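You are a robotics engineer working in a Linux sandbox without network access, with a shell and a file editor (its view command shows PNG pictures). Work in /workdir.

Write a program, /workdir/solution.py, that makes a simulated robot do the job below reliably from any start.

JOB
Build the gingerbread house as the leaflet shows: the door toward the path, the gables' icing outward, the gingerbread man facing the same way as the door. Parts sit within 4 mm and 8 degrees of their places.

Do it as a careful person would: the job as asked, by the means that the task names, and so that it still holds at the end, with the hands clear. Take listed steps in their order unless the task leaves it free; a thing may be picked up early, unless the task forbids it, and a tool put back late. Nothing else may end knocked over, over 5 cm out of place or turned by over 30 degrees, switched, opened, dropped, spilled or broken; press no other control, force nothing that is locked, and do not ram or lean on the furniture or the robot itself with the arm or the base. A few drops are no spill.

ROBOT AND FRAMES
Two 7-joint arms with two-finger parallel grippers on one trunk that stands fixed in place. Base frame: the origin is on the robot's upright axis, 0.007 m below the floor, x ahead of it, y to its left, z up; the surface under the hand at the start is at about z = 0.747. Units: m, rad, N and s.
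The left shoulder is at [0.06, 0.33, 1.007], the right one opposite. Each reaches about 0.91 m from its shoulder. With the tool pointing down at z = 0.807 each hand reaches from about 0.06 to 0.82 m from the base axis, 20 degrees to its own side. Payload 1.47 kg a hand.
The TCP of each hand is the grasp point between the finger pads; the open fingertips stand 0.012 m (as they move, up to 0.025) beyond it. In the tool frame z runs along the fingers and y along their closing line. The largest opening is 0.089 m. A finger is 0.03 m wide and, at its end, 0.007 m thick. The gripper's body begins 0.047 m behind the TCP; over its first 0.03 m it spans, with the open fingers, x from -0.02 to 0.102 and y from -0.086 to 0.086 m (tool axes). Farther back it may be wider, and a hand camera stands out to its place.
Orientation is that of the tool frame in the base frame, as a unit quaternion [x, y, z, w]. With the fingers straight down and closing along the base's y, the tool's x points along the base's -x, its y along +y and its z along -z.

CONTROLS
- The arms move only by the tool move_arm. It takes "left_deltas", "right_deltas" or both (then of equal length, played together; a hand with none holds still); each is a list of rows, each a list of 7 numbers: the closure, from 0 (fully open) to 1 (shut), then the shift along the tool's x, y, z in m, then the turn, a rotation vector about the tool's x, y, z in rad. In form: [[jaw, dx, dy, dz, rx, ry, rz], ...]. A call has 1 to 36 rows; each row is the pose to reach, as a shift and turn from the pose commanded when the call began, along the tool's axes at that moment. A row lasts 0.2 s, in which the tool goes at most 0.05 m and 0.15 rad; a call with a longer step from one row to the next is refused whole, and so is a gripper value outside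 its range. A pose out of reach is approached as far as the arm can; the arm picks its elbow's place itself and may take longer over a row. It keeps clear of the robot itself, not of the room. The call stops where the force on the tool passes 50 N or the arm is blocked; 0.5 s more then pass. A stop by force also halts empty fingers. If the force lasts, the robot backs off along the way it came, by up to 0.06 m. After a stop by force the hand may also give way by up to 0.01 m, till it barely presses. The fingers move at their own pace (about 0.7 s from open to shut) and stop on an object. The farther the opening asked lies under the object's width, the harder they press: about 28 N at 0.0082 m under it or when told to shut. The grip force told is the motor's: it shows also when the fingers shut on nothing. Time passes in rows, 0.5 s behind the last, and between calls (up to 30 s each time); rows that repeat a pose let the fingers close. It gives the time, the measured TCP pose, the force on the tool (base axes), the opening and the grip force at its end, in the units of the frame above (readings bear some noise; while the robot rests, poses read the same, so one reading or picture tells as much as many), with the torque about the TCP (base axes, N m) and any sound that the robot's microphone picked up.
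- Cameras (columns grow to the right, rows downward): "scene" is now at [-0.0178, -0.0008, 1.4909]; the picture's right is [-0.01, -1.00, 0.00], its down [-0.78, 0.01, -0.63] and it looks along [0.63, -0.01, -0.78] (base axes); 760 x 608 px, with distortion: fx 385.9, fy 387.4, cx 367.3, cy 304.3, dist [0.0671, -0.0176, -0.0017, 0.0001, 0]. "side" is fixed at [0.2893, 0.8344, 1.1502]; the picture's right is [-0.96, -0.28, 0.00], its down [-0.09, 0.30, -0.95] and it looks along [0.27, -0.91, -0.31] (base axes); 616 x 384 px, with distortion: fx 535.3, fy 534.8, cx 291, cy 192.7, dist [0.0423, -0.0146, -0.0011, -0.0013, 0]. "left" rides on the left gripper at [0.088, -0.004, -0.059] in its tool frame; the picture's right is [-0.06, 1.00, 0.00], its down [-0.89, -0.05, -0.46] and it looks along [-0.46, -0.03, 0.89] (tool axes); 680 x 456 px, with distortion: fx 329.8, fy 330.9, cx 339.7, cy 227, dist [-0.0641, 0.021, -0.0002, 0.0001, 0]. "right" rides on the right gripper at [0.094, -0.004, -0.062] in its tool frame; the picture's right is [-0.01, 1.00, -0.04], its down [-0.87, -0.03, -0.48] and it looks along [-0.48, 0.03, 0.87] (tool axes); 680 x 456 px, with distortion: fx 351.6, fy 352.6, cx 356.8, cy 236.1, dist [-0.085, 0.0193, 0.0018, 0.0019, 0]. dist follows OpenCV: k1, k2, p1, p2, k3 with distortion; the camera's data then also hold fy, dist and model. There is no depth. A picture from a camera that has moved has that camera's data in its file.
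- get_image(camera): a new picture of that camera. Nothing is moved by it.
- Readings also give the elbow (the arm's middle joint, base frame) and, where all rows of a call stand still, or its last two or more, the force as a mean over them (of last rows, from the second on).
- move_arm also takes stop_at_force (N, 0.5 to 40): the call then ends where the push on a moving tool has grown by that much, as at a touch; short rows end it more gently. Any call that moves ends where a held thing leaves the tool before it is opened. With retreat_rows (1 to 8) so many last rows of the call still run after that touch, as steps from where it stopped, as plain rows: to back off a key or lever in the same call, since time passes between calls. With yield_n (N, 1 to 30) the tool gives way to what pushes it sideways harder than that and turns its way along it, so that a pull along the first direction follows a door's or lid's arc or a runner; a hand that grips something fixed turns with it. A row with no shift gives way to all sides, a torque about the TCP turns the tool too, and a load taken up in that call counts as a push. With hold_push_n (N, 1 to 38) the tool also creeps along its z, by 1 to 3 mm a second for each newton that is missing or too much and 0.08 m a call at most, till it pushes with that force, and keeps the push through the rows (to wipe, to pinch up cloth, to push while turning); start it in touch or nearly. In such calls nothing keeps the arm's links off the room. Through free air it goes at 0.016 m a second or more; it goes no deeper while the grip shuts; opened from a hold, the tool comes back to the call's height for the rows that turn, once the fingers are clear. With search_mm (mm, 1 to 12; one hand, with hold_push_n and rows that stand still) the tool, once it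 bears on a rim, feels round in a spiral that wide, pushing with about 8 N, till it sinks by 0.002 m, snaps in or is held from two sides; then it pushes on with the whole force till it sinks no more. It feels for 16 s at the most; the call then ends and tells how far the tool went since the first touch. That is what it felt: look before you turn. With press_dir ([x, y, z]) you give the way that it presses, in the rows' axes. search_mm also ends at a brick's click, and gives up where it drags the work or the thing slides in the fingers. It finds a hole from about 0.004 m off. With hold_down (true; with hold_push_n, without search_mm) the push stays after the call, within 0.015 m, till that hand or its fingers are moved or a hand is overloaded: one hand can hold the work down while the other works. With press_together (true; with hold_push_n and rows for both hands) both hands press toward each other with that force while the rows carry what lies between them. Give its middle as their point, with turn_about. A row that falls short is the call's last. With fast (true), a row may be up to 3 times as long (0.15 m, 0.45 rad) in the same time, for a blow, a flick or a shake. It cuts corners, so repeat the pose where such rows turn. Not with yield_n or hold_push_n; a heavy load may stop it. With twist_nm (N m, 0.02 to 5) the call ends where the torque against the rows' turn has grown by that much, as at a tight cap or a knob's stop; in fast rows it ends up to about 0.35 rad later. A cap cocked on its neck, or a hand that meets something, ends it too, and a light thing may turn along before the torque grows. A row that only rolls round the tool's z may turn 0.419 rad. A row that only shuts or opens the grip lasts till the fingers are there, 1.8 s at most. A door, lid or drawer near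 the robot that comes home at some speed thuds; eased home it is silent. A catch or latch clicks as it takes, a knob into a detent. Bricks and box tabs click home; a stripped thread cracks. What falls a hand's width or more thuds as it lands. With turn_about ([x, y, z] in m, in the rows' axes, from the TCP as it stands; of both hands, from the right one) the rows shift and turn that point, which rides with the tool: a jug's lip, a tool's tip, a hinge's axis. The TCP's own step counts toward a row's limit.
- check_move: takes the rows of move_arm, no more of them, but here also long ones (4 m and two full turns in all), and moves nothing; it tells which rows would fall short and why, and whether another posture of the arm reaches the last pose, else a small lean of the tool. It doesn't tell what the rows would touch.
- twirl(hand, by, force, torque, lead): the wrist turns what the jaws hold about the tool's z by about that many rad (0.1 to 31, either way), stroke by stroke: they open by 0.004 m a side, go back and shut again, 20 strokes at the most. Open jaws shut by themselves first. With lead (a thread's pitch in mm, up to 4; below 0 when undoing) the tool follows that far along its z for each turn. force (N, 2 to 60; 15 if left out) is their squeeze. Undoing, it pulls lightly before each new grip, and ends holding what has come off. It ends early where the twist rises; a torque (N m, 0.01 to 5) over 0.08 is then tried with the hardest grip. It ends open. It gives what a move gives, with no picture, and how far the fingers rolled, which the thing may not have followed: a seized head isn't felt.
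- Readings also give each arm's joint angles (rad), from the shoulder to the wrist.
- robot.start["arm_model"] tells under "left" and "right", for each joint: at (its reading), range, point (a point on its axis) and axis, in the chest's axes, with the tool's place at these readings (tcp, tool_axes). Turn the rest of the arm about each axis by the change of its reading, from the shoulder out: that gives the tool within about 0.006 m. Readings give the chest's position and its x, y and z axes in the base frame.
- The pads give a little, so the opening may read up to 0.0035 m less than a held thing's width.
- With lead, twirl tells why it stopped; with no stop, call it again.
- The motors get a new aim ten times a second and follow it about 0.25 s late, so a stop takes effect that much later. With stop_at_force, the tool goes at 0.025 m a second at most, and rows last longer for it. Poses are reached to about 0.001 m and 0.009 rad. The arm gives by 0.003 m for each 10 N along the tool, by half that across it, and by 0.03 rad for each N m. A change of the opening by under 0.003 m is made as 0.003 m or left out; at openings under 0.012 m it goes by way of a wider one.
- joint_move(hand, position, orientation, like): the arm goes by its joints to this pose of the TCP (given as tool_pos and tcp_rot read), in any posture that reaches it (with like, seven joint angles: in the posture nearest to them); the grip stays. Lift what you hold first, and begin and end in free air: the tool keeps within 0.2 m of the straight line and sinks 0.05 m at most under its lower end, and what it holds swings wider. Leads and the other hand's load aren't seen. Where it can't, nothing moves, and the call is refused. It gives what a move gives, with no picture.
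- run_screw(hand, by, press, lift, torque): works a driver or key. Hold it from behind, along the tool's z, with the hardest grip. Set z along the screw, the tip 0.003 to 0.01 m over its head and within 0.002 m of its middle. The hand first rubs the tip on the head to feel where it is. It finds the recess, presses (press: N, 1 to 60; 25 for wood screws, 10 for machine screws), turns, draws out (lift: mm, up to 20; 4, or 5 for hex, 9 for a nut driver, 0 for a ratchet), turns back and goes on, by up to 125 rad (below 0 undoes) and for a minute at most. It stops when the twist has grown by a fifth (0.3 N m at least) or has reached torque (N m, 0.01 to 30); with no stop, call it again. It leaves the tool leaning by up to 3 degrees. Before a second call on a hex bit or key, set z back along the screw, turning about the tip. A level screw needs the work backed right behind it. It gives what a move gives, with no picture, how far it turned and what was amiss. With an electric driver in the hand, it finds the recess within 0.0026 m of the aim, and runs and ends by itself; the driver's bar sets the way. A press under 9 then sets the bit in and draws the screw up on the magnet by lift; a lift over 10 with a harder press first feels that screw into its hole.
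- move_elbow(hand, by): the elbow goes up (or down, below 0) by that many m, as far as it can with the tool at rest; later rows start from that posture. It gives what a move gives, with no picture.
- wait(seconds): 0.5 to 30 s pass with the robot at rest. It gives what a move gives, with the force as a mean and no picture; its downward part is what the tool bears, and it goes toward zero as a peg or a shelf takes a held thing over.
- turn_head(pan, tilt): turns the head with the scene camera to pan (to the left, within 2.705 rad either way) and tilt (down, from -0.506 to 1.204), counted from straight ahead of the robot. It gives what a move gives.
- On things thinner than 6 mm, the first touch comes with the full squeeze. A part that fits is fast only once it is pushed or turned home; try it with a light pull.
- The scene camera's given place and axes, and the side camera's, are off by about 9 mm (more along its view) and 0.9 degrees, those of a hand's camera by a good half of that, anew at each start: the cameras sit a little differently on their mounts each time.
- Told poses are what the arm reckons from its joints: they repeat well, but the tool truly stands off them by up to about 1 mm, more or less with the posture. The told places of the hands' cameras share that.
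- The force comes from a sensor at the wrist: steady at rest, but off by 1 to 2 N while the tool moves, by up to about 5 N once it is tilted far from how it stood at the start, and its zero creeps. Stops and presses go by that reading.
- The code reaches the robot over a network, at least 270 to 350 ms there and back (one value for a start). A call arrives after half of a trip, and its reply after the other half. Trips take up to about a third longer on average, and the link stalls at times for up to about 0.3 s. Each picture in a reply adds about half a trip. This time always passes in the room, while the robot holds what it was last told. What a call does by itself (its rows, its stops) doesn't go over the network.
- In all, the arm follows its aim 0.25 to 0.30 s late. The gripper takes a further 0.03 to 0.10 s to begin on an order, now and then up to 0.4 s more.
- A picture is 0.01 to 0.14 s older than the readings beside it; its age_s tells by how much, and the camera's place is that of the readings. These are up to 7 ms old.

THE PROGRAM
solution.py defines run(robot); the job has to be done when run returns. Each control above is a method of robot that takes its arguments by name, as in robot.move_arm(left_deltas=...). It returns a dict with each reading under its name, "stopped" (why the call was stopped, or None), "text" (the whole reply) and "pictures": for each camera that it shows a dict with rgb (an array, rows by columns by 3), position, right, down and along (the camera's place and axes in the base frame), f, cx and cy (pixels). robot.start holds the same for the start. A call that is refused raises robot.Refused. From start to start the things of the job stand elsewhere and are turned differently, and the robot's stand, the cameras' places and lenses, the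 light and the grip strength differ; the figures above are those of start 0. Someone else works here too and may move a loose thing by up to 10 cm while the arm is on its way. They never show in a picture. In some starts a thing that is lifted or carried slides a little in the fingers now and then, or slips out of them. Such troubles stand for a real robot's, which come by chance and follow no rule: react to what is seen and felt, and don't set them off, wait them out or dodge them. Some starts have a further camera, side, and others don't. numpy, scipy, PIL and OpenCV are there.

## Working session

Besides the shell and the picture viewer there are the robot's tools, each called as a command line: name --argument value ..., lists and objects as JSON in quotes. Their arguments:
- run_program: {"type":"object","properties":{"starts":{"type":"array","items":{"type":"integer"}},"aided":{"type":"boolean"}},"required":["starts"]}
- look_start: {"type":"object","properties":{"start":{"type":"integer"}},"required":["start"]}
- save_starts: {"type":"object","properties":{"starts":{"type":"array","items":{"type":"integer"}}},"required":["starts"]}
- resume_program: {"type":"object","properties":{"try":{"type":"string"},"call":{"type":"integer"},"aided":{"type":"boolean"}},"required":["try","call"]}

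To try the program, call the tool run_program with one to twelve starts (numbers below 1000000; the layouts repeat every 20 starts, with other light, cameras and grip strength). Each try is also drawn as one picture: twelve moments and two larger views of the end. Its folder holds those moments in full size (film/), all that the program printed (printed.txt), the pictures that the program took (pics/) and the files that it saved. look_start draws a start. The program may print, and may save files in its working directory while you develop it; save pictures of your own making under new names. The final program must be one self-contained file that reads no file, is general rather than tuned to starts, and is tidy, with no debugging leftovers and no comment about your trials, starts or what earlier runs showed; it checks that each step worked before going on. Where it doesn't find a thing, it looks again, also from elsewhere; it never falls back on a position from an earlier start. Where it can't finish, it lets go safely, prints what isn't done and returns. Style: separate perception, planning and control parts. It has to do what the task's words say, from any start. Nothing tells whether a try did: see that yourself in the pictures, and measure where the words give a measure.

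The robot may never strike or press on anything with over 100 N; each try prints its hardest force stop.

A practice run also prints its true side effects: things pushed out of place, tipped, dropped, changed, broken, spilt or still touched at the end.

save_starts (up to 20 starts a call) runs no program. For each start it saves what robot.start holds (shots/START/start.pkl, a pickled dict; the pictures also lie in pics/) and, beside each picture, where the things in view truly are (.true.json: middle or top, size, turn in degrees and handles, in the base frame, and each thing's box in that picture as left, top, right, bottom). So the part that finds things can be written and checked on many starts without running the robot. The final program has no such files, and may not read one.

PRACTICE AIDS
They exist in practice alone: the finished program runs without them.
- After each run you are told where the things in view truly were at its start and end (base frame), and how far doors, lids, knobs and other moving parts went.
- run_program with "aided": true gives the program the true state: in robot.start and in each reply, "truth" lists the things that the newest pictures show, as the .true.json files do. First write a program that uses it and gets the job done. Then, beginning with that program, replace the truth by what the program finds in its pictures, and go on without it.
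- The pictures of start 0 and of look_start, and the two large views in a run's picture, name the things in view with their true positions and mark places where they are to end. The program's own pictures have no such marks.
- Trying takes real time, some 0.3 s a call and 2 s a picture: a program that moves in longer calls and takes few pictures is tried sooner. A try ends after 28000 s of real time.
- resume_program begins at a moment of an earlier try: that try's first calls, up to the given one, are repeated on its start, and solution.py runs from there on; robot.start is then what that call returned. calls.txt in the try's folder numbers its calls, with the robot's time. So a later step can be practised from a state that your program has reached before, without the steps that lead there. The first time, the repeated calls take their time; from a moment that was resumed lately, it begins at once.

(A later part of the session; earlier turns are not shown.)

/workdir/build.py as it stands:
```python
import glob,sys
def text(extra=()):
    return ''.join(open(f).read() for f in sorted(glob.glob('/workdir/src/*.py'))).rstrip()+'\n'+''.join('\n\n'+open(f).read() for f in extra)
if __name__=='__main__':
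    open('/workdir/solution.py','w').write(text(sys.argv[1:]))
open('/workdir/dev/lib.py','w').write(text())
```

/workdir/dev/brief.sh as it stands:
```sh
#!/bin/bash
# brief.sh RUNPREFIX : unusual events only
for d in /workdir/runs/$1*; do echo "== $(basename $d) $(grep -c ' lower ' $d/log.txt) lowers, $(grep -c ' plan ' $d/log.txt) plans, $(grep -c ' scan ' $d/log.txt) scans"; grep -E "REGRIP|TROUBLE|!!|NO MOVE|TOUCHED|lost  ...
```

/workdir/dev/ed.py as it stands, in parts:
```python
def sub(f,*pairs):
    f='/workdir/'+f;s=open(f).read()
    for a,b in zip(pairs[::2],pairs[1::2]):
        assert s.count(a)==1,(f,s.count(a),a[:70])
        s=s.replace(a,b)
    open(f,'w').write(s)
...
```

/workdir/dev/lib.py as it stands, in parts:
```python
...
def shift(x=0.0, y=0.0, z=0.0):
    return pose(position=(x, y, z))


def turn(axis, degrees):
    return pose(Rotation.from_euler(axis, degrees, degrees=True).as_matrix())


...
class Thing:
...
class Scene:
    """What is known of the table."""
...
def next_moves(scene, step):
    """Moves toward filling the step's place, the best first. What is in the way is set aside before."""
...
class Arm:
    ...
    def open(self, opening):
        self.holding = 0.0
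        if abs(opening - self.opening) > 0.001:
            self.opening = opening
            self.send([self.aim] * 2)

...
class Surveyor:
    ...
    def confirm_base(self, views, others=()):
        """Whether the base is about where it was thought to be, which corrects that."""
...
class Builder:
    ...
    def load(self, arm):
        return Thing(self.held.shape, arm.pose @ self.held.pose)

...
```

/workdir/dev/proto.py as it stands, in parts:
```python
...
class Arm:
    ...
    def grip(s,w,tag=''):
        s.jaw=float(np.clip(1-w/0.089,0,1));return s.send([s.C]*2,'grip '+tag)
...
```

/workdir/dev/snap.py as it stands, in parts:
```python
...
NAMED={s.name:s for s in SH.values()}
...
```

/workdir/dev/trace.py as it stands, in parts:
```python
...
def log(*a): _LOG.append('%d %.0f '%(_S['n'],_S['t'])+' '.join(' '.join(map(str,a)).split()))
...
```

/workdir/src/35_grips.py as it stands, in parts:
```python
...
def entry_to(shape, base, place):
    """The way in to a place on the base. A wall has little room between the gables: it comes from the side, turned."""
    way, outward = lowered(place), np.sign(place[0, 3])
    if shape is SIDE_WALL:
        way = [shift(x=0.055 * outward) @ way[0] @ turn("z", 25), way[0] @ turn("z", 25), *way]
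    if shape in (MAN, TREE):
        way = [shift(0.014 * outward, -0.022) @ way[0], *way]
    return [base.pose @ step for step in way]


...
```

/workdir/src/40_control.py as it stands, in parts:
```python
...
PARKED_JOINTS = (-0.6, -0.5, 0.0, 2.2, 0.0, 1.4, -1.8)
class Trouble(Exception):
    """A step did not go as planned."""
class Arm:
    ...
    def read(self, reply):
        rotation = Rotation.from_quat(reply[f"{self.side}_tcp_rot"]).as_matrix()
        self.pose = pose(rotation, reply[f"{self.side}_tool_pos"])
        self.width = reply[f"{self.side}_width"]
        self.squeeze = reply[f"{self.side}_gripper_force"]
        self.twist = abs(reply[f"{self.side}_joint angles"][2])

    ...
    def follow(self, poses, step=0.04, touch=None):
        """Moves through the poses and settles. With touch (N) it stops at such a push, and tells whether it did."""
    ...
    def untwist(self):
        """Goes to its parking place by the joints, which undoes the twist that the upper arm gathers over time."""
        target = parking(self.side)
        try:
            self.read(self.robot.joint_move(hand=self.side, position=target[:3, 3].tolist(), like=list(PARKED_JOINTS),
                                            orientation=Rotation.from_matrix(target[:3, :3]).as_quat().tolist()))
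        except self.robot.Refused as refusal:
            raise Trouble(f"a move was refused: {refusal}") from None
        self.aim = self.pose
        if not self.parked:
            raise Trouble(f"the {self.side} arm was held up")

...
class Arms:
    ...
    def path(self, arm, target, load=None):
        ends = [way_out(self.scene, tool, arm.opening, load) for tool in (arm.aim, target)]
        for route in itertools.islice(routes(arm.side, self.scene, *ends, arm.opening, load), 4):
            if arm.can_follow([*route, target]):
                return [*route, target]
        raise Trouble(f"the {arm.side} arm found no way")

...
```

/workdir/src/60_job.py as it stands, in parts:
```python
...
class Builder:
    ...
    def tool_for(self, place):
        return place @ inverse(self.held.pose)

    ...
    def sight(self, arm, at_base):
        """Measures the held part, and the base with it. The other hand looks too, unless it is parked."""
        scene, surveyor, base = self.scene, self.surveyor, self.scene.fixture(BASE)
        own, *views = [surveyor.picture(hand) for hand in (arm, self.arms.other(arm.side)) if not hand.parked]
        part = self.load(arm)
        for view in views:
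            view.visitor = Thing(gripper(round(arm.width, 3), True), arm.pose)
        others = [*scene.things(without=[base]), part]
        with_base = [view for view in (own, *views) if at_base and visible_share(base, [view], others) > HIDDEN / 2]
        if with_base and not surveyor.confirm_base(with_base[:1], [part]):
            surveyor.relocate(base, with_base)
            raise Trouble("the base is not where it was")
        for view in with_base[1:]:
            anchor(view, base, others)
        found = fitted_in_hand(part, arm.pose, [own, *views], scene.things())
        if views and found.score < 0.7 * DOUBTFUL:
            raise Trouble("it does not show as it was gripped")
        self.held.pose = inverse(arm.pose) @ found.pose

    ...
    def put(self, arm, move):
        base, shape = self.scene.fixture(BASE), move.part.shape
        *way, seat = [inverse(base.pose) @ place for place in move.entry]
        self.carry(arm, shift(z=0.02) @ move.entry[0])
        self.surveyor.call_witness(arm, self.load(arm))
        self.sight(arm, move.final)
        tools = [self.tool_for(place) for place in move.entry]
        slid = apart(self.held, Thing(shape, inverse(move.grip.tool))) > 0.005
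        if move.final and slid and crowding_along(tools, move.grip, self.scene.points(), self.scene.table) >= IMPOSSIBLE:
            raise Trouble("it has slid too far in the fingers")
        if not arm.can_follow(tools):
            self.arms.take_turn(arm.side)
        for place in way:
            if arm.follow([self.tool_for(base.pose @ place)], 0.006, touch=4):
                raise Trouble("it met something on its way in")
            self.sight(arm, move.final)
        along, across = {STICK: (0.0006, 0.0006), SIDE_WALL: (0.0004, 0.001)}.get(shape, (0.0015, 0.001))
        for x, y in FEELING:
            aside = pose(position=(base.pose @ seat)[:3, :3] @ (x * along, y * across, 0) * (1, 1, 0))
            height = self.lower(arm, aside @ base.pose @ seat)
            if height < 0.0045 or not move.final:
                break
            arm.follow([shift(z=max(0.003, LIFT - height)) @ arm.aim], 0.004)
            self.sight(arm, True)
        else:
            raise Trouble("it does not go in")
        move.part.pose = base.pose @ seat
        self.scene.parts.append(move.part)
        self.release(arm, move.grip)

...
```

View /tmp/a.png

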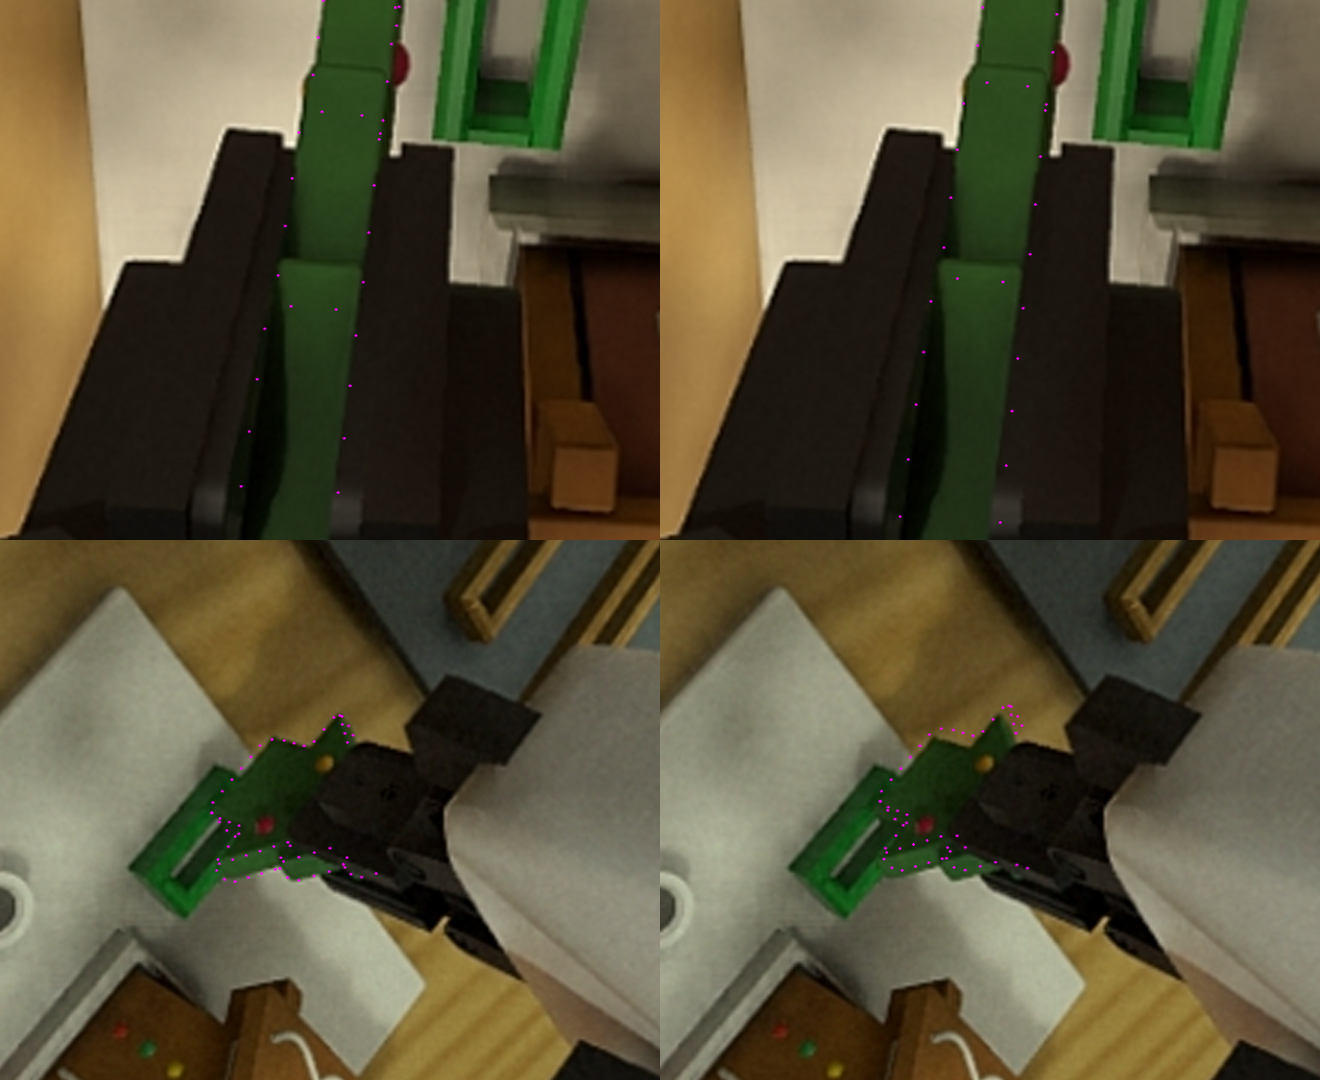

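```bash
cd /workdir && cat > /tmp/e.py <<'E'
import sys;sys.path.insert(0,'/workdir/dev')
from ed import *
sub('src/40_control.py','''        try:
            self.read(self.robot.joint_move(hand=self.side, position=target[:3, 3].tolist(), like=list(PARKED_JOINTS),
                                            orientation=Rotation.from_matrix(target[:3, :3]).as_quat().tolist()))
        except self.robot.Refused as refusal:
            raise Trouble(f"a move was refused: {refusal}") from None
        self.aim = self.pose
''','''        with suppress(self.robot.Refused):
            self.read(self.robot.joint_move(hand=self.side, position=target[:3, 3].tolist(), like=list(PARKED_JOINTS),
                                            orientation=Rotation.from_matrix(target[:3, :3]).as_quat().tolist()))
            self.aim = self.pose
''')
sub('src/35_grips.py','''        way = [shift(x=0.055 * outward) @ way[0] @ turn("z", 25), way[0] @ turn("z", 25), *way]''',
'''        way[:0] = [shift(x=aside * outward) @ way[0] @ turn("z", 25) for aside in (0.055, -0.012)]''',
'''        way = [shift(0.014 * outward, -0.022) @ way[0], *way]''','''        way[:0] = [shift(0.014 * outward, -0.022) @ way[0]]''')
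sub('src/60_job.py','''        for place in way:
            if arm.follow([self.tool_for(base.pose @ place)], 0.006, touch=4):''',
'''        for leg in itertools.pairwise([way[0], *way]):
            if arm.follow([self.tool_for(base.pose @ place) for place in leg], 0.006, touch=4):''',
'''        if with_base and not surveyor.confirm_base(with_base[:1], [part]):''',
'''        if with_base and not any(surveyor.confirm_base(some, [part]) for some in (with_base[:1], with_base)):''')
E
python3 /tmp/e.py; python3 build.py dev/trace.py; grep -h "not where" runs/03[034]*/log.txt runs/027*/log.txt| head; bash dev/brief.sh 035_start43 | head -60
```

```text
346 739 TROUBLE the base is not where it was
402 862 TROUBLE the base is not where it was
174 370 TROUBLE it is not where it was
572 1268 TROUBLE it is not where it was
208 438 TROUBLE it is not where it was
398 879 TROUBLE it is not where it was
482 1002 TROUBLE it is not where it was
203 442 TROUBLE it is not where it was
== 035_start43 22 lowers, 24 plans, 17 scans
207 425 plan left window gable w80 pen1.0 cost 16.9 tilt 6>90  REGRIP
410 866 TROUBLE it met something on its way in
   x2
1038 2229 TROUBLE the base is not where it was
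```

```bash
cd /workdir/dev && cat > /tmp/t2.py <<'E'
import sys;sys.path.insert(0,'/workdir/dev')
from snap import *
import lib,re
for d in sorted(glob.glob('/workdir/runs/034*')):
    try: R=pickle.load(open(d+'/rec.pkl','rb'))
    except Exception: continue
    L=[l for l in open(d+'/log.txt') if ' plan ' in l and 'side wall' in l]
    for x,l in zip([x for x in R['snaps'] if x['kind']=='plan' and x['step'] in(2,3)],L):
        sc=Scene(x['table'],[Thing(NAMED[k],P) for k,P in x['fixtures']],[Thing(NAMED[k],P) for k,P in x['parts']],unseen=x['unseen'])
        m=next(next_moves(sc,x['step']));U=m.tools
        print(d[-2:],m.side,'pen%.1f cost %.1f'%(m.grip.penalty,m.cost),[round(np.degrees(np.arccos(-T[2,2].clip(-1,1)))) for T in U],m.final,'|',' '.join(l.split()[3:12]))
E
python3 /tmp/t2.py
```

```text
69 left pen0.0 cost 0.3 [1, 0] True | left side wall w8 pen0.0 cost 0.3 tilt 1>0
69 left pen0.0 cost 0.1 [0, 0] True | left side wall w8 pen0.0 cost 0.1 tilt 0>0
70 right pen0.2 cost 0.8 [15, 15] True | right side wall w8 pen0.2 cost 0.8 tilt 15>15
70 left pen0.2 cost 0.4 [15, 15] True | left side wall w8 pen0.2 cost 0.4 tilt 15>15
71 left pen0.0 cost 0.2 [0, 0] True | left side wall w8 pen0.0 cost 0.2 tilt 0>0
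71 left pen0.0 cost 0.0 [0, 0] True | left side wall w8 pen0.0 cost 0.0 tilt 0>0
72 left pen0.0 cost 0.0 [2, 0] True | left side wall w8 pen0.0 cost 0.0 tilt 2>0
72 left pen0.0 cost 0.6 [1, 0] True | left side wall w8 pen0.0 cost 0.6 tilt 1>0
73 left pen0.5 cost 0.7 [15, 15] True | left side wall w8 pen0.5 cost 0.7 tilt 15>15
73 left pen0.0 cost 0.0 [0, 0] True | left side wall w8 pen0.0 cost 0.0 tilt 0>0
74 right pen0.0 cost 0.5 [0, 0] True | right side wall w8 pen0.0 cost 0.5 tilt 0>0
74 left pen0.0 cost 0.0 [0, 0] True | left side wall w8 pen0.0 cost 0.0 tilt 0>0
75 left pen0.0 cost 0.0 [0, 0] True | left side wall w8 pen0.0 cost 0.0 tilt 0>0
75 left pen0.0 cost 0.0 [0, 0] True | left side wall w8 pen0.0 cost 0.0 tilt 0>0
76 left pen0.2 cost 0.4 [15, 15] True | left side wall w8 pen0.2 cost 0.4 tilt 15>15
76 left pen0.0 cost 0.0 [1, 0] True | left side wall w8 pen0.0 cost 0.0 tilt 1>0
77 left pen0.2 cost 0.4 [15, 15] True | left side wall w8 pen0.2 cost 0.4 tilt 15>15
77 left pen0.0 cost 0.0 [0, 0] True | left side wall w8 pen0.0 cost 0.0 tilt 0>0
78 right pen0.2 cost 1.6 [15, 15] True | right side wall w8 pen0.2 cost 1.6 tilt 15>15
78 left pen0.0 cost 0.0 [0, 0] True | left side wall w8 pen0.0 cost 0.0 tilt 0>0
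```

```bash
cd /workdir && python3 build.py dev/trace.py && python3 -c "import solution"
```

```text
(no output)
```

run_program --starts '[80,81,82,83,84,85,86,87,88,89,90,99]'

```text
start 80: the program ran to its end; ended at 1328 s after 617 calls; force stops 0; side effects: none; picture: runs/036_start80/film.png
truly, at the start (base frame, m): house base middle [0.598, 0.034, 0.759], turned 108.0 degrees; door gable middle [0.681, 0.278, 0.809], turned 93.0 degrees; window gable middle [0.633, 0.283, 0.809], turned 94.0 degrees; side wall middle [0.521, 0.275, 0.79], turned -86.0 degrees; roof panel middle [0.466, -0.208, 0.77], turned -150.0 degrees; side wall middle [0.575, 0.279, 0.79], turned 94.0 degrees; roof panel middle [0.622, -0.209, 0.77], turned -101.0 degrees; gingerbread chimney middle [0.443, -0.325, 0.772], turned 85.0 degrees; gingerbread tree middle [0.471, 0.229, 0.793], turned -86.0 degrees; gingerbread man middle [0.465, 0.313, 0.79], turned -86.0 degrees; peppermint stick middle [0.55, -0.318, 0.784], turned 152.0 degrees; peppermint stick middle [0.611, -0.327, 0.784], turned -2.0 degrees; gingerbread board middle [0.583, 0.279, 0.757], turned -86.0 degrees; roof board middle [0.554, -0.239, 0.759], turned -98.0 degrees
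truly, at the end (base frame, m): house base middle [0.598, 0.034, 0.759], turned 108.0 degrees; door gable middle [0.617, 0.04, 0.81], turned 108.0 degrees; window gable middle [0.523, 0.009, 0.81], turned -72.0 degrees; side wall middle [0.555, 0.068, 0.791], turned 18.0 degrees; roof panel middle [0.557, 0.061, 0.852], turned -72.0 degrees; side wall middle [0.584, -0.02, 0.791], turned -162.0 degrees; roof panel middle [0.582, -0.011, 0.852], turned 108.0 degrees; gingerbread chimney middle [0.569, 0.025, 0.884], turned -72.0 degrees; gingerbread tree middle [0.655, -0.044, 0.794], turned -72.0 degrees; gingerbread man middle [0.599, 0.13, 0.791], turned 107.0 degrees; peppermint stick middle [0.656, 0.091, 0.785], turned 133.0 degrees; peppermint stick middle [0.678, 0.022, 0.785], turned -118.0 degrees
door gable: the part slipped out of the fingers
The gingerbread house is built.

start 81: the program ran to its end; ended at 1154 s after 522 calls; force stops 0; side effects: none; picture: runs/036_start81/film.png
truly, at the start (base frame, m): house base middle [0.471, 0.065, 0.761], turned -82.0 degrees; door gable middle [0.449, 0.305, 0.81], turned 103.0 degrees; window gable middle [0.513, 0.319, 0.81], turned 103.0 degrees; side wall middle [0.34, 0.28, 0.792], turned 103.0 degrees; roof panel middle [0.331, -0.193, 0.771], turned 154.0 degrees; side wall middle [0.393, 0.292, 0.792], turned 103.0 degrees; roof panel middle [0.474, -0.176, 0.771], turned -117.0 degrees; gingerbread chimney middle [0.396, -0.293, 0.778], turned -142.0 degrees; gingerbread tree middle [0.298, 0.227, 0.795], turned -77.0 degrees; gingerbread man middle [0.3, 0.296, 0.792], turned -68.0 degrees; peppermint stick middle [0.434, -0.25, 0.785], turned 3.0 degrees; peppermint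 stick middle [0.516, -0.258, 0.785], turned 113.0 degrees; gingerbread board middle [0.4, 0.294, 0.759], turned -77.0 degrees; roof board middle [0.434, -0.202, 0.76], turned -73.0 degrees; gingerbread leaflet middle [0.74, -0.018, 0.881], turned -86.0 degrees
truly, at the end (base frame, m): house base middle [0.471, 0.065, 0.761], turned -82.0 degrees; door gable middle [0.452, 0.062, 0.811], turned -82.0 degrees; window gable middle [0.549, 0.076, 0.811], turned 99.0 degrees; side wall middle [0.494, 0.115, 0.793], turned 8.0 degrees; roof panel middle [0.506, 0.031, 0.853], turned 99.0 degrees; side wall middle [0.506, 0.023, 0.793], turned -172.0 degrees; roof panel middle [0.496, 0.107, 0.853], turned -81.0 degrees; gingerbread chimney middle [0.501, 0.069, 0.885], turned 99.0 degrees; gingerbread tree middle [0.428, 0.152, 0.796], turned 99.0 degrees; gingerbread man middle [0.454, -0.031, 0.793], turned -82.0 degrees; peppermint stick middle [0.394, 0.09, 0.786], turned 158.0 degrees; peppermint stick middle [0.405, 0.019, 0.786], turned -116.0 degrees; gingerbread board middle [0.4, 0.294, 0.759], turned -77.0 degrees; red t-shirt middle [0.51, -0.774, 0.78], its own corners (two of the hem, then the upper outer ends) [[0.589, -0.764, 0.75], [0.518, -0.777, 0.75], [0.455, -0.678, 0.75], [0.57, -0.847, 0.75]], the middle of its top edge [0.425, -0.757, 0.754], 21% lying open
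The gingerbread house is built.

start 82: the program ran to its end; ended at 1176 s after 529 calls; force stops 0; side effects: none; picture: runs/036_start82/film.png
truly, at the start (base frame, m): house base middle [0.646, 0.046, 0.759], turned -101.0 degrees; door gable middle [0.607, 0.282, 0.808], turned 81.0 degrees; window gable middle [0.693, 0.278, 0.808], turned 88.0 degrees; side wall middle [0.516, 0.284, 0.79], turned 88.0 degrees; roof panel middle [0.497, -0.177, 0.769], turned 60.0 degrees; side wall middle [0.57, 0.282, 0.79], turned 88.0 degrees; roof panel middle [0.645, -0.218, 0.769], turned 70.0 degrees; gingerbread chimney middle [0.446, -0.232, 0.776], turned 60.0 degrees; gingerbread tree middle [0.465, 0.328, 0.793], turned 88.0 degrees; gingerbread man middle [0.462, 0.244, 0.79], turned 88.0 degrees; peppermint stick middle [0.555, -0.246, 0.783], turned -109.0 degrees; peppermint stick middle [0.606, -0.279, 0.783], turned 56.0 degrees; roof board middle [0.566, -0.215, 0.758], turned -112.0 degrees; gingerbread board middle [0.578, 0.282, 0.757], turned -92.0 degrees
truly, at the end (base frame, m): house base middle [0.646, 0.046, 0.759], turned -101.0 degrees; door gable middle [0.627, 0.05, 0.809], turned -100.0 degrees; window gable middle [0.724, 0.032, 0.809], turned 79.0 degrees; side wall middle [0.685, 0.086, 0.791], turned -11.0 degrees; roof panel middle [0.683, 0.078, 0.852], turned 79.0 degrees; side wall middle [0.667, -0.005, 0.791], turned 169.0 degrees; roof panel middle [0.67, 0.003, 0.852], turned -101.0 degrees; gingerbread chimney middle [0.676, 0.041, 0.883], turned -101.0 degrees; gingerbread tree middle [0.634, 0.142, 0.794], turned -100.0 degrees; gingerbread man middle [0.6, -0.04, 0.791], turned -100.0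 degrees; peppermint stick middle [0.582, 0.095, 0.784], turned 19.0 degrees; peppermint stick middle [0.569, 0.024, 0.784], turned -76.0 degrees
The gingerbread house is built.

start 83: the program ran to its end; ended at 1311 s after 571 calls; force stops 0; side effects: none; picture: runs/036_start83/film.png
truly, at the start (base frame, m): house base middle [0.479, -0.007, 0.758], turned -80.0 degrees; door gable middle [0.507, 0.231, 0.808], turned -78.0 degrees; window gable middle [0.463, 0.243, 0.808], turned -85.0 degrees; side wall middle [0.352, 0.233, 0.789], turned 95.0 degrees; roof panel middle [0.398, -0.254, 0.769], turned 108.0 degrees; side wall middle [0.383, 0.243, 0.789], turned 102.0 degrees; roof panel middle [0.534, -0.207, 0.769], turned -85.0 degrees; gingerbread chimney middle [0.401, -0.367, 0.776], turned 51.0 degrees; gingerbread tree middle [0.303, 0.186, 0.792], turned 95.0 degrees; gingerbread man middle [0.313, 0.256, 0.789], turned 102.0 degrees; peppermint stick middle [0.462, -0.327, 0.783], turned 99.0 degrees; peppermint stick middle [0.562, -0.287, 0.783], turned -38.0 degrees; roof board middle [0.475, -0.263, 0.758], turned -82.0 degrees; gingerbread board middle [0.414, 0.239, 0.756], turned -85.0 degrees; gingerbread leaflet middle [0.775, -0.037, 0.879], turned -90.0 degrees
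truly, at the end (base frame, m): house base middle [0.479, -0.007, 0.758], turned -80.0 degrees; door gable middle [0.46, -0.01, 0.809], turned -79.0 degrees; window gable middle [0.557, 0.008, 0.809], turned 100.0 degrees; side wall middle [0.501, 0.044, 0.79], turned -170.0 degrees; roof panel middle [0.502, 0.036, 0.851], turned 100.0 degrees; side wall middle [0.518, -0.047, 0.79], turned 10.0 degrees; roof panel middle [0.515, -0.039, 0.851], turned 100.0 degrees; gingerbread chimney middle [0.509, -0.001, 0.883], turned -80.0 degrees; gingerbread tree middle [0.433, 0.079, 0.793], turned -80.0 degrees; gingerbread man middle [0.466, -0.103, 0.79], turned -80.0 degrees; peppermint stick middle [0.414, -0.055, 0.784], turned -53.0 degrees; peppermint stick middle [0.401, 0.016, 0.784], turned 126.0 degrees; gingerbread board middle [0.413, 0.239, 0.756], turned -85.0 degrees; roof board middle [0.475, -0.263, 0.758], turned -82.0 degrees
The gingerbread house is built.

start 84: the program ran to its end; ended at 1407 s after 627 calls; force stops 0; side effects: none; picture: runs/036_start84/film.png
truly, at the start (base frame, m): house base middle [0.626, -0.065, 0.759], turned -92.0 degrees; door gable middle [0.593, 0.198, 0.808], turned 76.0 degrees; window gable middle [0.656, 0.182, 0.808], turned 77.0 degrees; side wall middle [0.484, 0.224, 0.79], turned 76.0 degrees; roof panel middle [0.469, -0.283, 0.769], turned -93.0 degrees; side wall middle [0.537, 0.211, 0.79], turned 75.0 degrees; roof panel middle [0.617, -0.286, 0.769], turned 83.0 degrees; gingerbread chimney middle [0.43, -0.452, 0.76], turned -162.0 degrees; gingerbread tree middle [0.423, 0.196, 0.793], turned 76.0 degrees; gingerbread man middle [0.443, 0.278, 0.79], turned 76.0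 degrees; peppermint stick middle [0.525, -0.392, 0.783], turned 140.0 degrees; peppermint stick middle [0.616, -0.37, 0.783], turned 82.0 degrees; gingerbread board middle [0.545, 0.209, 0.757], turned -104.0 degrees; roof board middle [0.553, -0.323, 0.758], turned -93.0 degrees; gingerbread leaflet middle [0.906, -0.07, 0.879], turned -85.0 degrees
truly, at the end (base frame, m): house base middle [0.626, -0.065, 0.759], turned -92.0 degrees; door gable middle [0.606, -0.065, 0.809], turned -92.0 degrees; window gable middle [0.705, -0.068, 0.809], turned 88.0 degrees; side wall middle [0.654, -0.113, 0.791], turned 178.0 degrees; roof panel middle [0.655, -0.105, 0.852], turned 88.0 degrees; side wall middle [0.658, -0.02, 0.791], turned 178.0 degrees; roof panel middle [0.657, -0.029, 0.852], turned 88.0 degrees; gingerbread chimney middle [0.656, -0.067, 0.883], turned -92.0 degrees; gingerbread tree middle [0.599, 0.028, 0.794], turned -92.0 degrees; gingerbread man middle [0.593, -0.156, 0.791], turned -92.0 degrees; peppermint stick middle [0.555, -0.027, 0.784], turned 30.0 degrees; peppermint stick middle [0.552, -0.099, 0.784], turned -89.0 degrees; roof board middle [0.553, -0.323, 0.758], turned -93.0 degrees
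side wall: it met something on its way in
side wall: it met something on its way in
The gingerbread house is built.

start 85: the program ran to its end; ended at 1258 s after 591 calls; force stops 0; side effects: none; picture: runs/036_start85/film.png
truly, at the start (base frame, m): house base middle [0.48, 0.036, 0.749], turned -80.0 degrees; door gable middle [0.51, 0.266, 0.798], turned 96.0 degrees; window gable middle [0.445, 0.259, 0.798], turned 96.0 degrees; side wall middle [0.334, 0.246, 0.78], turned 96.0 degrees; roof panel middle [0.366, -0.233, 0.759], turned 6.0 degrees; side wall middle [0.388, 0.253, 0.78], turned 96.0 degrees; roof panel middle [0.502, -0.195, 0.759], turned -108.0 degrees; gingerbread chimney middle [0.285, -0.335, 0.753], turned -175.0 degrees; gingerbread tree middle [0.286, 0.199, 0.783], turned -84.0 degrees; gingerbread man middle [0.295, 0.284, 0.78], turned -85.0 degrees; peppermint stick middle [0.428, -0.31, 0.773], turned -159.0 degrees; peppermint stick middle [0.507, -0.293, 0.773], turned 121.0 degrees; roof board middle [0.441, -0.231, 0.748], turned -84.0 degrees; gingerbread board middle [0.396, 0.253, 0.747], turned -84.0 degrees; gingerbread leaflet middle [0.744, 0.022, 0.869], turned -79.0 degrees
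truly, at the end (base frame, m): house base middle [0.48, 0.036, 0.749], turned -80.0 degrees; door gable middle [0.461, 0.032, 0.799], turned -80.0 degrees; window gable middle [0.558, 0.049, 0.799], turned 100.0 degrees; side wall middle [0.503, 0.087, 0.781], turned 9.0 degrees; roof panel middle [0.517, 0.004, 0.842], turned 100.0 degrees; side wall middle [0.517, -0.005, 0.781], turned -170.0 degrees; roof panel middle [0.504, 0.079, 0.842], turned -80.0 degrees; gingerbread chimney middle [0.509, 0.041, 0.873], turned -80.0 degrees; gingerbread tree middle [0.435, 0.123, 0.784], turned -80.0 degrees; gingerbread man middle [0.467, -0.06, 0.781], turned -81.0 degrees; peppermint stick middle [0.403, 0.059, 0.774], turned 98.0 degrees; peppermint stick middle [0.415, -0.011, 0.774], turned -37.0 degrees; gingerbread board middle [0.393, 0.253, 0.747], turned -84.0 degrees; roof board middle [0.441, -0.231, 0.748], turned -84.0 degrees
tree: it is not where it was
The gingerbread house is built.

start 86: the program ran to its end; ended at 1315 s after 566 calls; force stops 0; side effects: none; picture: runs/036_start86/film.png
truly, at the start (base frame, m): house base middle [0.492, -0.096, 0.76], turned -101.0 degrees; door gable middle [0.558, 0.147, 0.81], turned -90.0 degrees; window gable middle [0.478, 0.148, 0.81], turned -90.0 degrees; side wall middle [0.381, 0.146, 0.791], turned 90.0 degrees; roof panel middle [0.371, -0.37, 0.771], turned 22.0 degrees; side wall middle [0.435, 0.147, 0.791], turned 90.0 degrees; roof panel middle [0.517, -0.346, 0.771], turned -56.0 degrees; gingerbread chimney middle [0.306, -0.442, 0.778], turned 145.0 degrees; gingerbread tree middle [0.328, 0.104, 0.794], turned 90.0 degrees; gingerbread man middle [0.328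, 0.188, 0.791], turned 90.0 degrees; peppermint stick middle [0.412, -0.452, 0.785], turned 169.0 degrees; peppermint stick middle [0.506, -0.435, 0.785], turned 98.0 degrees; gingerbread board middle [0.443, 0.147, 0.758], turned -90.0 degrees; roof board middle [0.415, -0.371, 0.76], turned -90.0 degrees; gingerbread leaflet middle [0.764, -0.158, 0.881], turned -83.0 degrees
truly, at the end (base frame, m): house base middle [0.492, -0.096, 0.76], turned -101.0 degrees; door gable middle [0.473, -0.093, 0.811], turned -101.0 degrees; window gable middle [0.569, -0.112, 0.811], turned 79.0 degrees; side wall middle [0.512, -0.148, 0.792], turned -11.0 degrees; roof panel middle [0.515, -0.14, 0.853], turned 79.0 degrees; side wall middle [0.531, -0.057, 0.792], turned 168.0 degrees; roof panel middle [0.53, -0.065, 0.853], turned -101.0 degrees; gingerbread chimney middle [0.521, -0.102, 0.885], turned -101.0 degrees; gingerbread tree middle [0.481, 0.0, 0.795], turned -100.0 degrees; gingerbread man middle [0.445, -0.181, 0.792], turned -101.0 degrees; peppermint stick middle [0.428, -0.047, 0.786], turned 84.0 degrees; peppermint stick middle [0.415, -0.117, 0.786], turned 172.0 degrees; roof board middle [0.415, -0.371, 0.76], turned -90.0 degrees
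peppermint stick: the part slipped out of the fingers
The gingerbread house is built.

start 87: the program ran to its end; ended at 2284 s after 990 calls; force stops 0; side effects: none; picture: runs/036_start87/film.png
truly, at the start (base frame, m): house base middle [0.541, -0.064, 0.758], turned -100.0 degrees; door gable middle [0.492, 0.188, 0.808], turned 78.0 degrees; window gable middle [0.576, 0.181, 0.808], turned 82.0 degrees; side wall middle [0.4, 0.205, 0.789], turned 82.0 degrees; roof panel middle [0.423, -0.292, 0.769], turned -77.0 degrees; side wall middle [0.454, 0.197, 0.789], turned -99.0 degrees; roof panel middle [0.58, -0.411, 0.769], turned -143.0 degrees; gingerbread chimney middle [0.35, -0.433, 0.776], turned -43.0 degrees; gingerbread tree middle [0.342, 0.17, 0.792], turned 82.0 degrees; gingerbread man middle [0.353, 0.254, 0.789], turned 82.0 degrees; peppermint stick middle [0.411, -0.421, 0.783], turned 130.0 degrees; peppermint stick middle [0.498, -0.46, 0.783], turned -25.0 degrees; gingerbread board middle [0.462, 0.196, 0.756], turned -98.0 degrees; roof board middle [0.45, -0.371, 0.758], turned -102.0 degrees; gingerbread leaflet middle [0.802, -0.139, 0.879], turned -86.0 degrees
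truly, at the end (base frame, m): house base middle [0.541, -0.065, 0.758], turned -100.0 degrees; door gable middle [0.521, -0.061, 0.809], turned -100.0 degrees; window gable middle [0.619, -0.078, 0.809], turned 80.0 degrees; side wall middle [0.562, -0.115, 0.79], turned -10.0 degrees; roof panel middle [0.576, -0.032, 0.851], turned -100.0 degrees; side wall middle [0.579, -0.024, 0.79], turned -9.0 degrees; roof panel middle [0.563, -0.107, 0.851], turned -100.0 degrees; gingerbread chimney middle [0.571, -0.069, 0.883], turned 80.0 degrees; gingerbread tree middle [0.342, 0.17, 0.792], turned 82.0 degrees; gingerbread man middle [0.495, -0.15, 0.79], turned -100.0 degrees; peppermint stick middle [0.411, -0.421, 0.783], turned 130.0 degrees; peppermint stick middle [0.498, -0.46, 0.783], turned -25.0 degrees; roof board middle [0.45, -0.371, 0.758], turned -102.0 degrees
Stopped: not found: door gable, window gable, side wall, side wall, roof panel, roof panel, chimney.
Not in place: door gable, window gable, side wall, side wall, roof panel, roof panel, chimney, tree, peppermint stick, peppermint stick

start 88: the program ran to its end; ended at 1205 s after 551 calls; force stops 0; side effects: none; picture: runs/036_start88/film.png
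truly, at the start (base frame, m): house base middle [0.529, 0.058, 0.742], turned 5.0 degrees; door gable middle [0.585, 0.342, 0.792], turned -64.0 degrees; window gable middle [0.562, 0.317, 0.792], turned -63.0 degrees; side wall middle [0.444, 0.264, 0.773], turned 115.0 degrees; roof panel middle [0.456, -0.168, 0.753], turned -38.0 degrees; side wall middle [0.493, 0.287, 0.773], turned 115.0 degrees; roof panel middle [0.609, -0.147, 0.753], turned 22.0 degrees; gingerbread chimney middle [0.397, -0.276, 0.76], turned 117.0 degrees; gingerbread tree middle [0.367, 0.264, 0.776], turned 116.0 degrees; gingerbread man middle [0.414, 0.204, 0.773], turned 115.0 degrees; peppermint stick middle [0.52, -0.279, 0.767], turned 170.0 degrees; peppermint stick middle [0.57, -0.272, 0.767], turned -168.0 degrees; gingerbread board middle [0.5, 0.291, 0.74], turned -65.0 degrees; roof board middle [0.491, -0.208, 0.742], turned -75.0 degrees
truly, at the end (base frame, m): house base middle [0.529, 0.058, 0.742], turned 5.0 degrees; door gable middle [0.531, 0.039, 0.793], turned 5.0 degrees; window gable middle [0.522, 0.137, 0.793], turned -175.0 degrees; side wall middle [0.573, 0.092, 0.774], turned 95.0 degrees; roof panel middle [0.489, 0.084, 0.835], turned 5.0 degrees; side wall middle [0.48, 0.083, 0.774], turned 95.0 degrees; roof panel middle [0.564, 0.092, 0.835], turned 5.0 degrees; gingerbread chimney middle [0.526, 0.089, 0.866], turned 5.0 degrees; gingerbread tree middle [0.44, 0.02, 0.777], turned 6.0 degrees; gingerbread man middle [0.624, 0.037, 0.774], turned 5.0 degrees; peppermint stick middle [0.5, -0.017, 0.768], turned 121.0 degrees; peppermint stick middle [0.571, -0.01, 0.768], turned 123.0 degrees; gingerbread board middle [0.5, 0.291, 0.74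], turned -65.0 degrees
The gingerbread house is built.

start 89: the program ran to its end; ended at 1140 s after 493 calls; force stops 0; side effects: none; picture: runs/036_start89/film.png
truly, at the start (base frame, m): house base middle [0.516, -0.011, 0.743], turned -94.0 degrees; door gable middle [0.467, 0.232, 0.793], turned 99.0 degrees; window gable middle [0.507, 0.231, 0.793], turned 90.0 degrees; side wall middle [0.356, 0.215, 0.774], turned 99.0 degrees; roof panel middle [0.417, -0.262, 0.754], turned 87.0 degrees; side wall middle [0.393, 0.211, 0.774], turned 102.0 degrees; roof panel middle [0.593, -0.268, 0.754], turned -110.0 degrees; gingerbread chimney middle [0.384, -0.346, 0.761], turned 111.0 degrees; gingerbread tree middle [0.31, 0.165, 0.777], turned 100.0 degrees; gingerbread man middle [0.297, 0.248, 0.774], turned -81.0 degrees; peppermint stick middle [0.479, -0.346, 0.768], turned 24.0 degrees; peppermint stick middle [0.559, -0.353, 0.768], turned 125.0 degrees; roof board middle [0.491, -0.287, 0.743], turned -84.0 degrees; gingerbread board middle [0.417, 0.224, 0.741], turned -81.0 degrees; gingerbread leaflet middle [0.773, 0.0, 0.864], turned -90.0 degrees
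truly, at the end (base frame, m): house base middle [0.516, -0.011, 0.743], turned -94.0 degrees; door gable middle [0.497, -0.011, 0.794], turned -94.0 degrees; window gable middle [0.595, -0.017, 0.794], turned 86.0 degrees; side wall middle [0.549, 0.033, 0.775], turned 176.0 degrees; roof panel middle [0.544, -0.052, 0.836], turned 86.0 degrees; side wall middle [0.543, -0.06, 0.775], turned 176.0 degrees; roof panel middle [0.549, 0.024, 0.836], turned 86.0 degrees; gingerbread chimney middle [0.547, -0.014, 0.867], turned 86.0 degrees; gingerbread tree middle [0.493, 0.083, 0.778], turned -93.0 degrees; gingerbread man middle [0.48, -0.101, 0.775], turned -94.0 degrees; peppermint stick middle [0.447, 0.03, 0.769], turned 128.0 degrees; peppermint stick middle [0.442, -0.042, 0.769], turned -110.0 degrees; roof board middle [0.491, -0.287, 0.743], turned -84.0 degrees; gingerbread board middle [0.417, 0.224, 0.741], turned -81.0 degrees
The gingerbread house is built.

start 90: the program ran to its end; ended at 1315 s after 633 calls; force stops 0; side effects: none; picture: runs/036_start90/film.png
truly, at the start (base frame, m): house base middle [0.647, -0.023, 0.757], turned -76.0 degrees; door gable middle [0.582, 0.233, 0.806], turned 101.0 degrees; window gable middle [0.646, 0.245, 0.806], turned 101.0 degrees; side wall middle [0.472, 0.212, 0.788], turned 101.0 degrees; roof panel middle [0.548, -0.27, 0.767], turned 54.0 degrees; side wall middle [0.526, 0.222, 0.788], turned 101.0 degrees; roof panel middle [0.689, -0.249, 0.767], turned 108.0 degrees; gingerbread chimney middle [0.574, -0.412, 0.774], turned 57.0 degrees; gingerbread tree middle [0.413, 0.243, 0.791], turned 101.0 degrees; gingerbread man middle [0.428, 0.161, 0.788], turned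 99.0 degrees; peppermint stick middle [0.63, -0.391, 0.781], turned 173.0 degrees; peppermint stick middle [0.693, -0.359, 0.781], turned 48.0 degrees; gingerbread board middle [0.533, 0.223, 0.755], turned -79.0 degrees
truly, at the end (base frame, m): house base middle [0.647, -0.023, 0.757], turned -76.0 degrees; door gable middle [0.628, -0.028, 0.807], turned -76.0 degrees; window gable middle [0.724, -0.004, 0.807], turned 104.0 degrees; side wall middle [0.688, -0.061, 0.789], turned 14.0 degrees; roof panel middle [0.685, -0.053, 0.85], turned 104.0 degrees; side wall middle [0.666, 0.03, 0.789], turned -166.0 degrees; roof panel middle [0.668, 0.021, 0.85], turned 104.0 degrees; gingerbread chimney middle [0.676, -0.016, 0.881], turned 104.0 degrees; gingerbread tree middle [0.596, 0.06, 0.792], turned -75.0 degrees; gingerbread man middle [0.64, -0.119, 0.789], turned -76.0 degrees; peppermint stick middle [0.568, -0.004, 0.782], turned 22.0 degrees; peppermint stick middle [0.585, -0.075, 0.782], turned 19.0 degrees
tree: the part slipped out of the fingers
peppermint stick: the part slipped out of the fingers
The gingerbread house is built.

start 99: the program ran to its end; ended at 1321 s after 622 calls; force stops 0; side effects: none; picture: runs/036_start99/film.png
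truly, at the start (base frame, m): house base middle [0.577, -0.04, 0.756], turned -165.0 degrees; door gable middle [0.658, 0.205, 0.805], turned 91.0 degrees; window gable middle [0.593, 0.204, 0.805], turned -89.0 degrees; side wall middle [0.481, 0.202, 0.787], turned 91.0 degrees; roof panel middle [0.46, -0.239, 0.766], turned -114.0 degrees; side wall middle [0.535, 0.203, 0.787], turned 91.0 degrees; roof panel middle [0.605, -0.275, 0.766], turned -98.0 degrees; gingerbread chimney middle [0.441, -0.313, 0.773], turned 43.0 degrees; gingerbread tree middle [0.429, 0.159, 0.79], turned 91.0 degrees; gingerbread man middle [0.445, 0.224, 0.787], turned 94.0 degrees; peppermint stick middle [0.49, -0.358, 0.78], turned 42.0 degrees; peppermint stick middle [0.597, -0.353, 0.78], turned 165.0 degrees; gingerbread board middle [0.543, 0.203, 0.754], turned -89.0 degrees; roof board middle [0.52, -0.298, 0.755], turned -102.0 degrees
truly, at the end (base frame, m): house base middle [0.577, -0.04, 0.756], turned -165.0 degrees; door gable middle [0.572, -0.021, 0.806], turned -165.0 degrees; window gable middle [0.597, -0.116, 0.806], turned 15.0 degrees; side wall middle [0.63, -0.058, 0.788], turned 105.0 degrees; roof panel middle [0.548, -0.077, 0.849], turned -165.0 degrees; side wall middle [0.539, -0.081, 0.788], turned -75.0 degrees; roof panel middle [0.621, -0.058, 0.849], turned 15.0 degrees; gingerbread chimney middle [0.585, -0.068, 0.88], turned 15.0 degrees; gingerbread tree middle [0.658, 0.014, 0.791], turned -165.0 degrees; gingerbread man middle [0.48, -0.035, 0.788], turned -165.0 degrees; peppermint stick middle [0.593, 0.039, 0.781], turned -27.0 degrees; peppermint stick middle [0.523, 0.021, 0.781], turned -46.0 degrees; roof board middle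 [0.52, -0.298, 0.755], turned -102.0 degrees
peppermint stick: the part slipped out of the fingers
The gingerbread house is built.
```

```bash
cd /workdir; bash dev/brief.sh 036 | cut -c1-150 | head -90
```

```text
== 036_start80 12 lowers, 12 plans, 7 scans
104 222 TROUBLE the part slipped out of the fingers
== 036_start81 12 lowers, 11 plans, 4 scans
== 036_start82 11 lowers, 11 plans, 4 scans
== 036_start83 14 lowers, 12 plans, 4 scans
== 036_start84 12 lowers, 13 plans, 5 scans
183 408 TROUBLE it met something on its way in
   x2
298 661 TROUBLE the part slipped out of the fingers
== 036_start85 13 lowers, 12 plans, 5 scans
413 898 TROUBLE it is not where it was
458 979 TROUBLE the left arm found no way
   x4
== 036_start86 12 lowers, 13 plans, 4 scans
450 1066 TROUBLE the part slipped out of the fingers
478 1108 plan right peppermint stick w55 pen1.6 cost 11.2 tilt 30>0  REGRIP
== 036_start87 8 lowers, 8 plans, 26 scans
597 1251 scan [ 497.4 -151.4 755.8] 8 lost ['window gable', 'side wall', 'roof panel']
622 1315 scan [577. -32.9 789.8] 8 lost ['door gable', 'side wall']
884 1986 scan [ 497.4 -151.4 755.8] 8 lost ['chimney', 'gingerbread man', 'roof panel', 'door gable']
909 2050 scan [570.8 -68.9 808.7] 8 lost ['roof panel', 'side wall']
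988 2248 TROUBLE not found: door gable, window gable, side wall, side wall, roof panel, roof panel, chimney
== 036_start88 16 lowers, 11 plans, 4 scans
== 036_start89 11 lowers, 11 plans, 3 scans
== 036_start90 11 lowers, 13 plans, 6 scans
204 444 TROUBLE the right arm found no way
   x6
269 553 TROUBLE the left arm found no way
   x2
436 904 TROUBLE the part slipped out of the fingers
   x2
== 036_start99 18 lowers, 12 plans, 6 scans
462 1004 TROUBLE the part slipped out of the fingers
```

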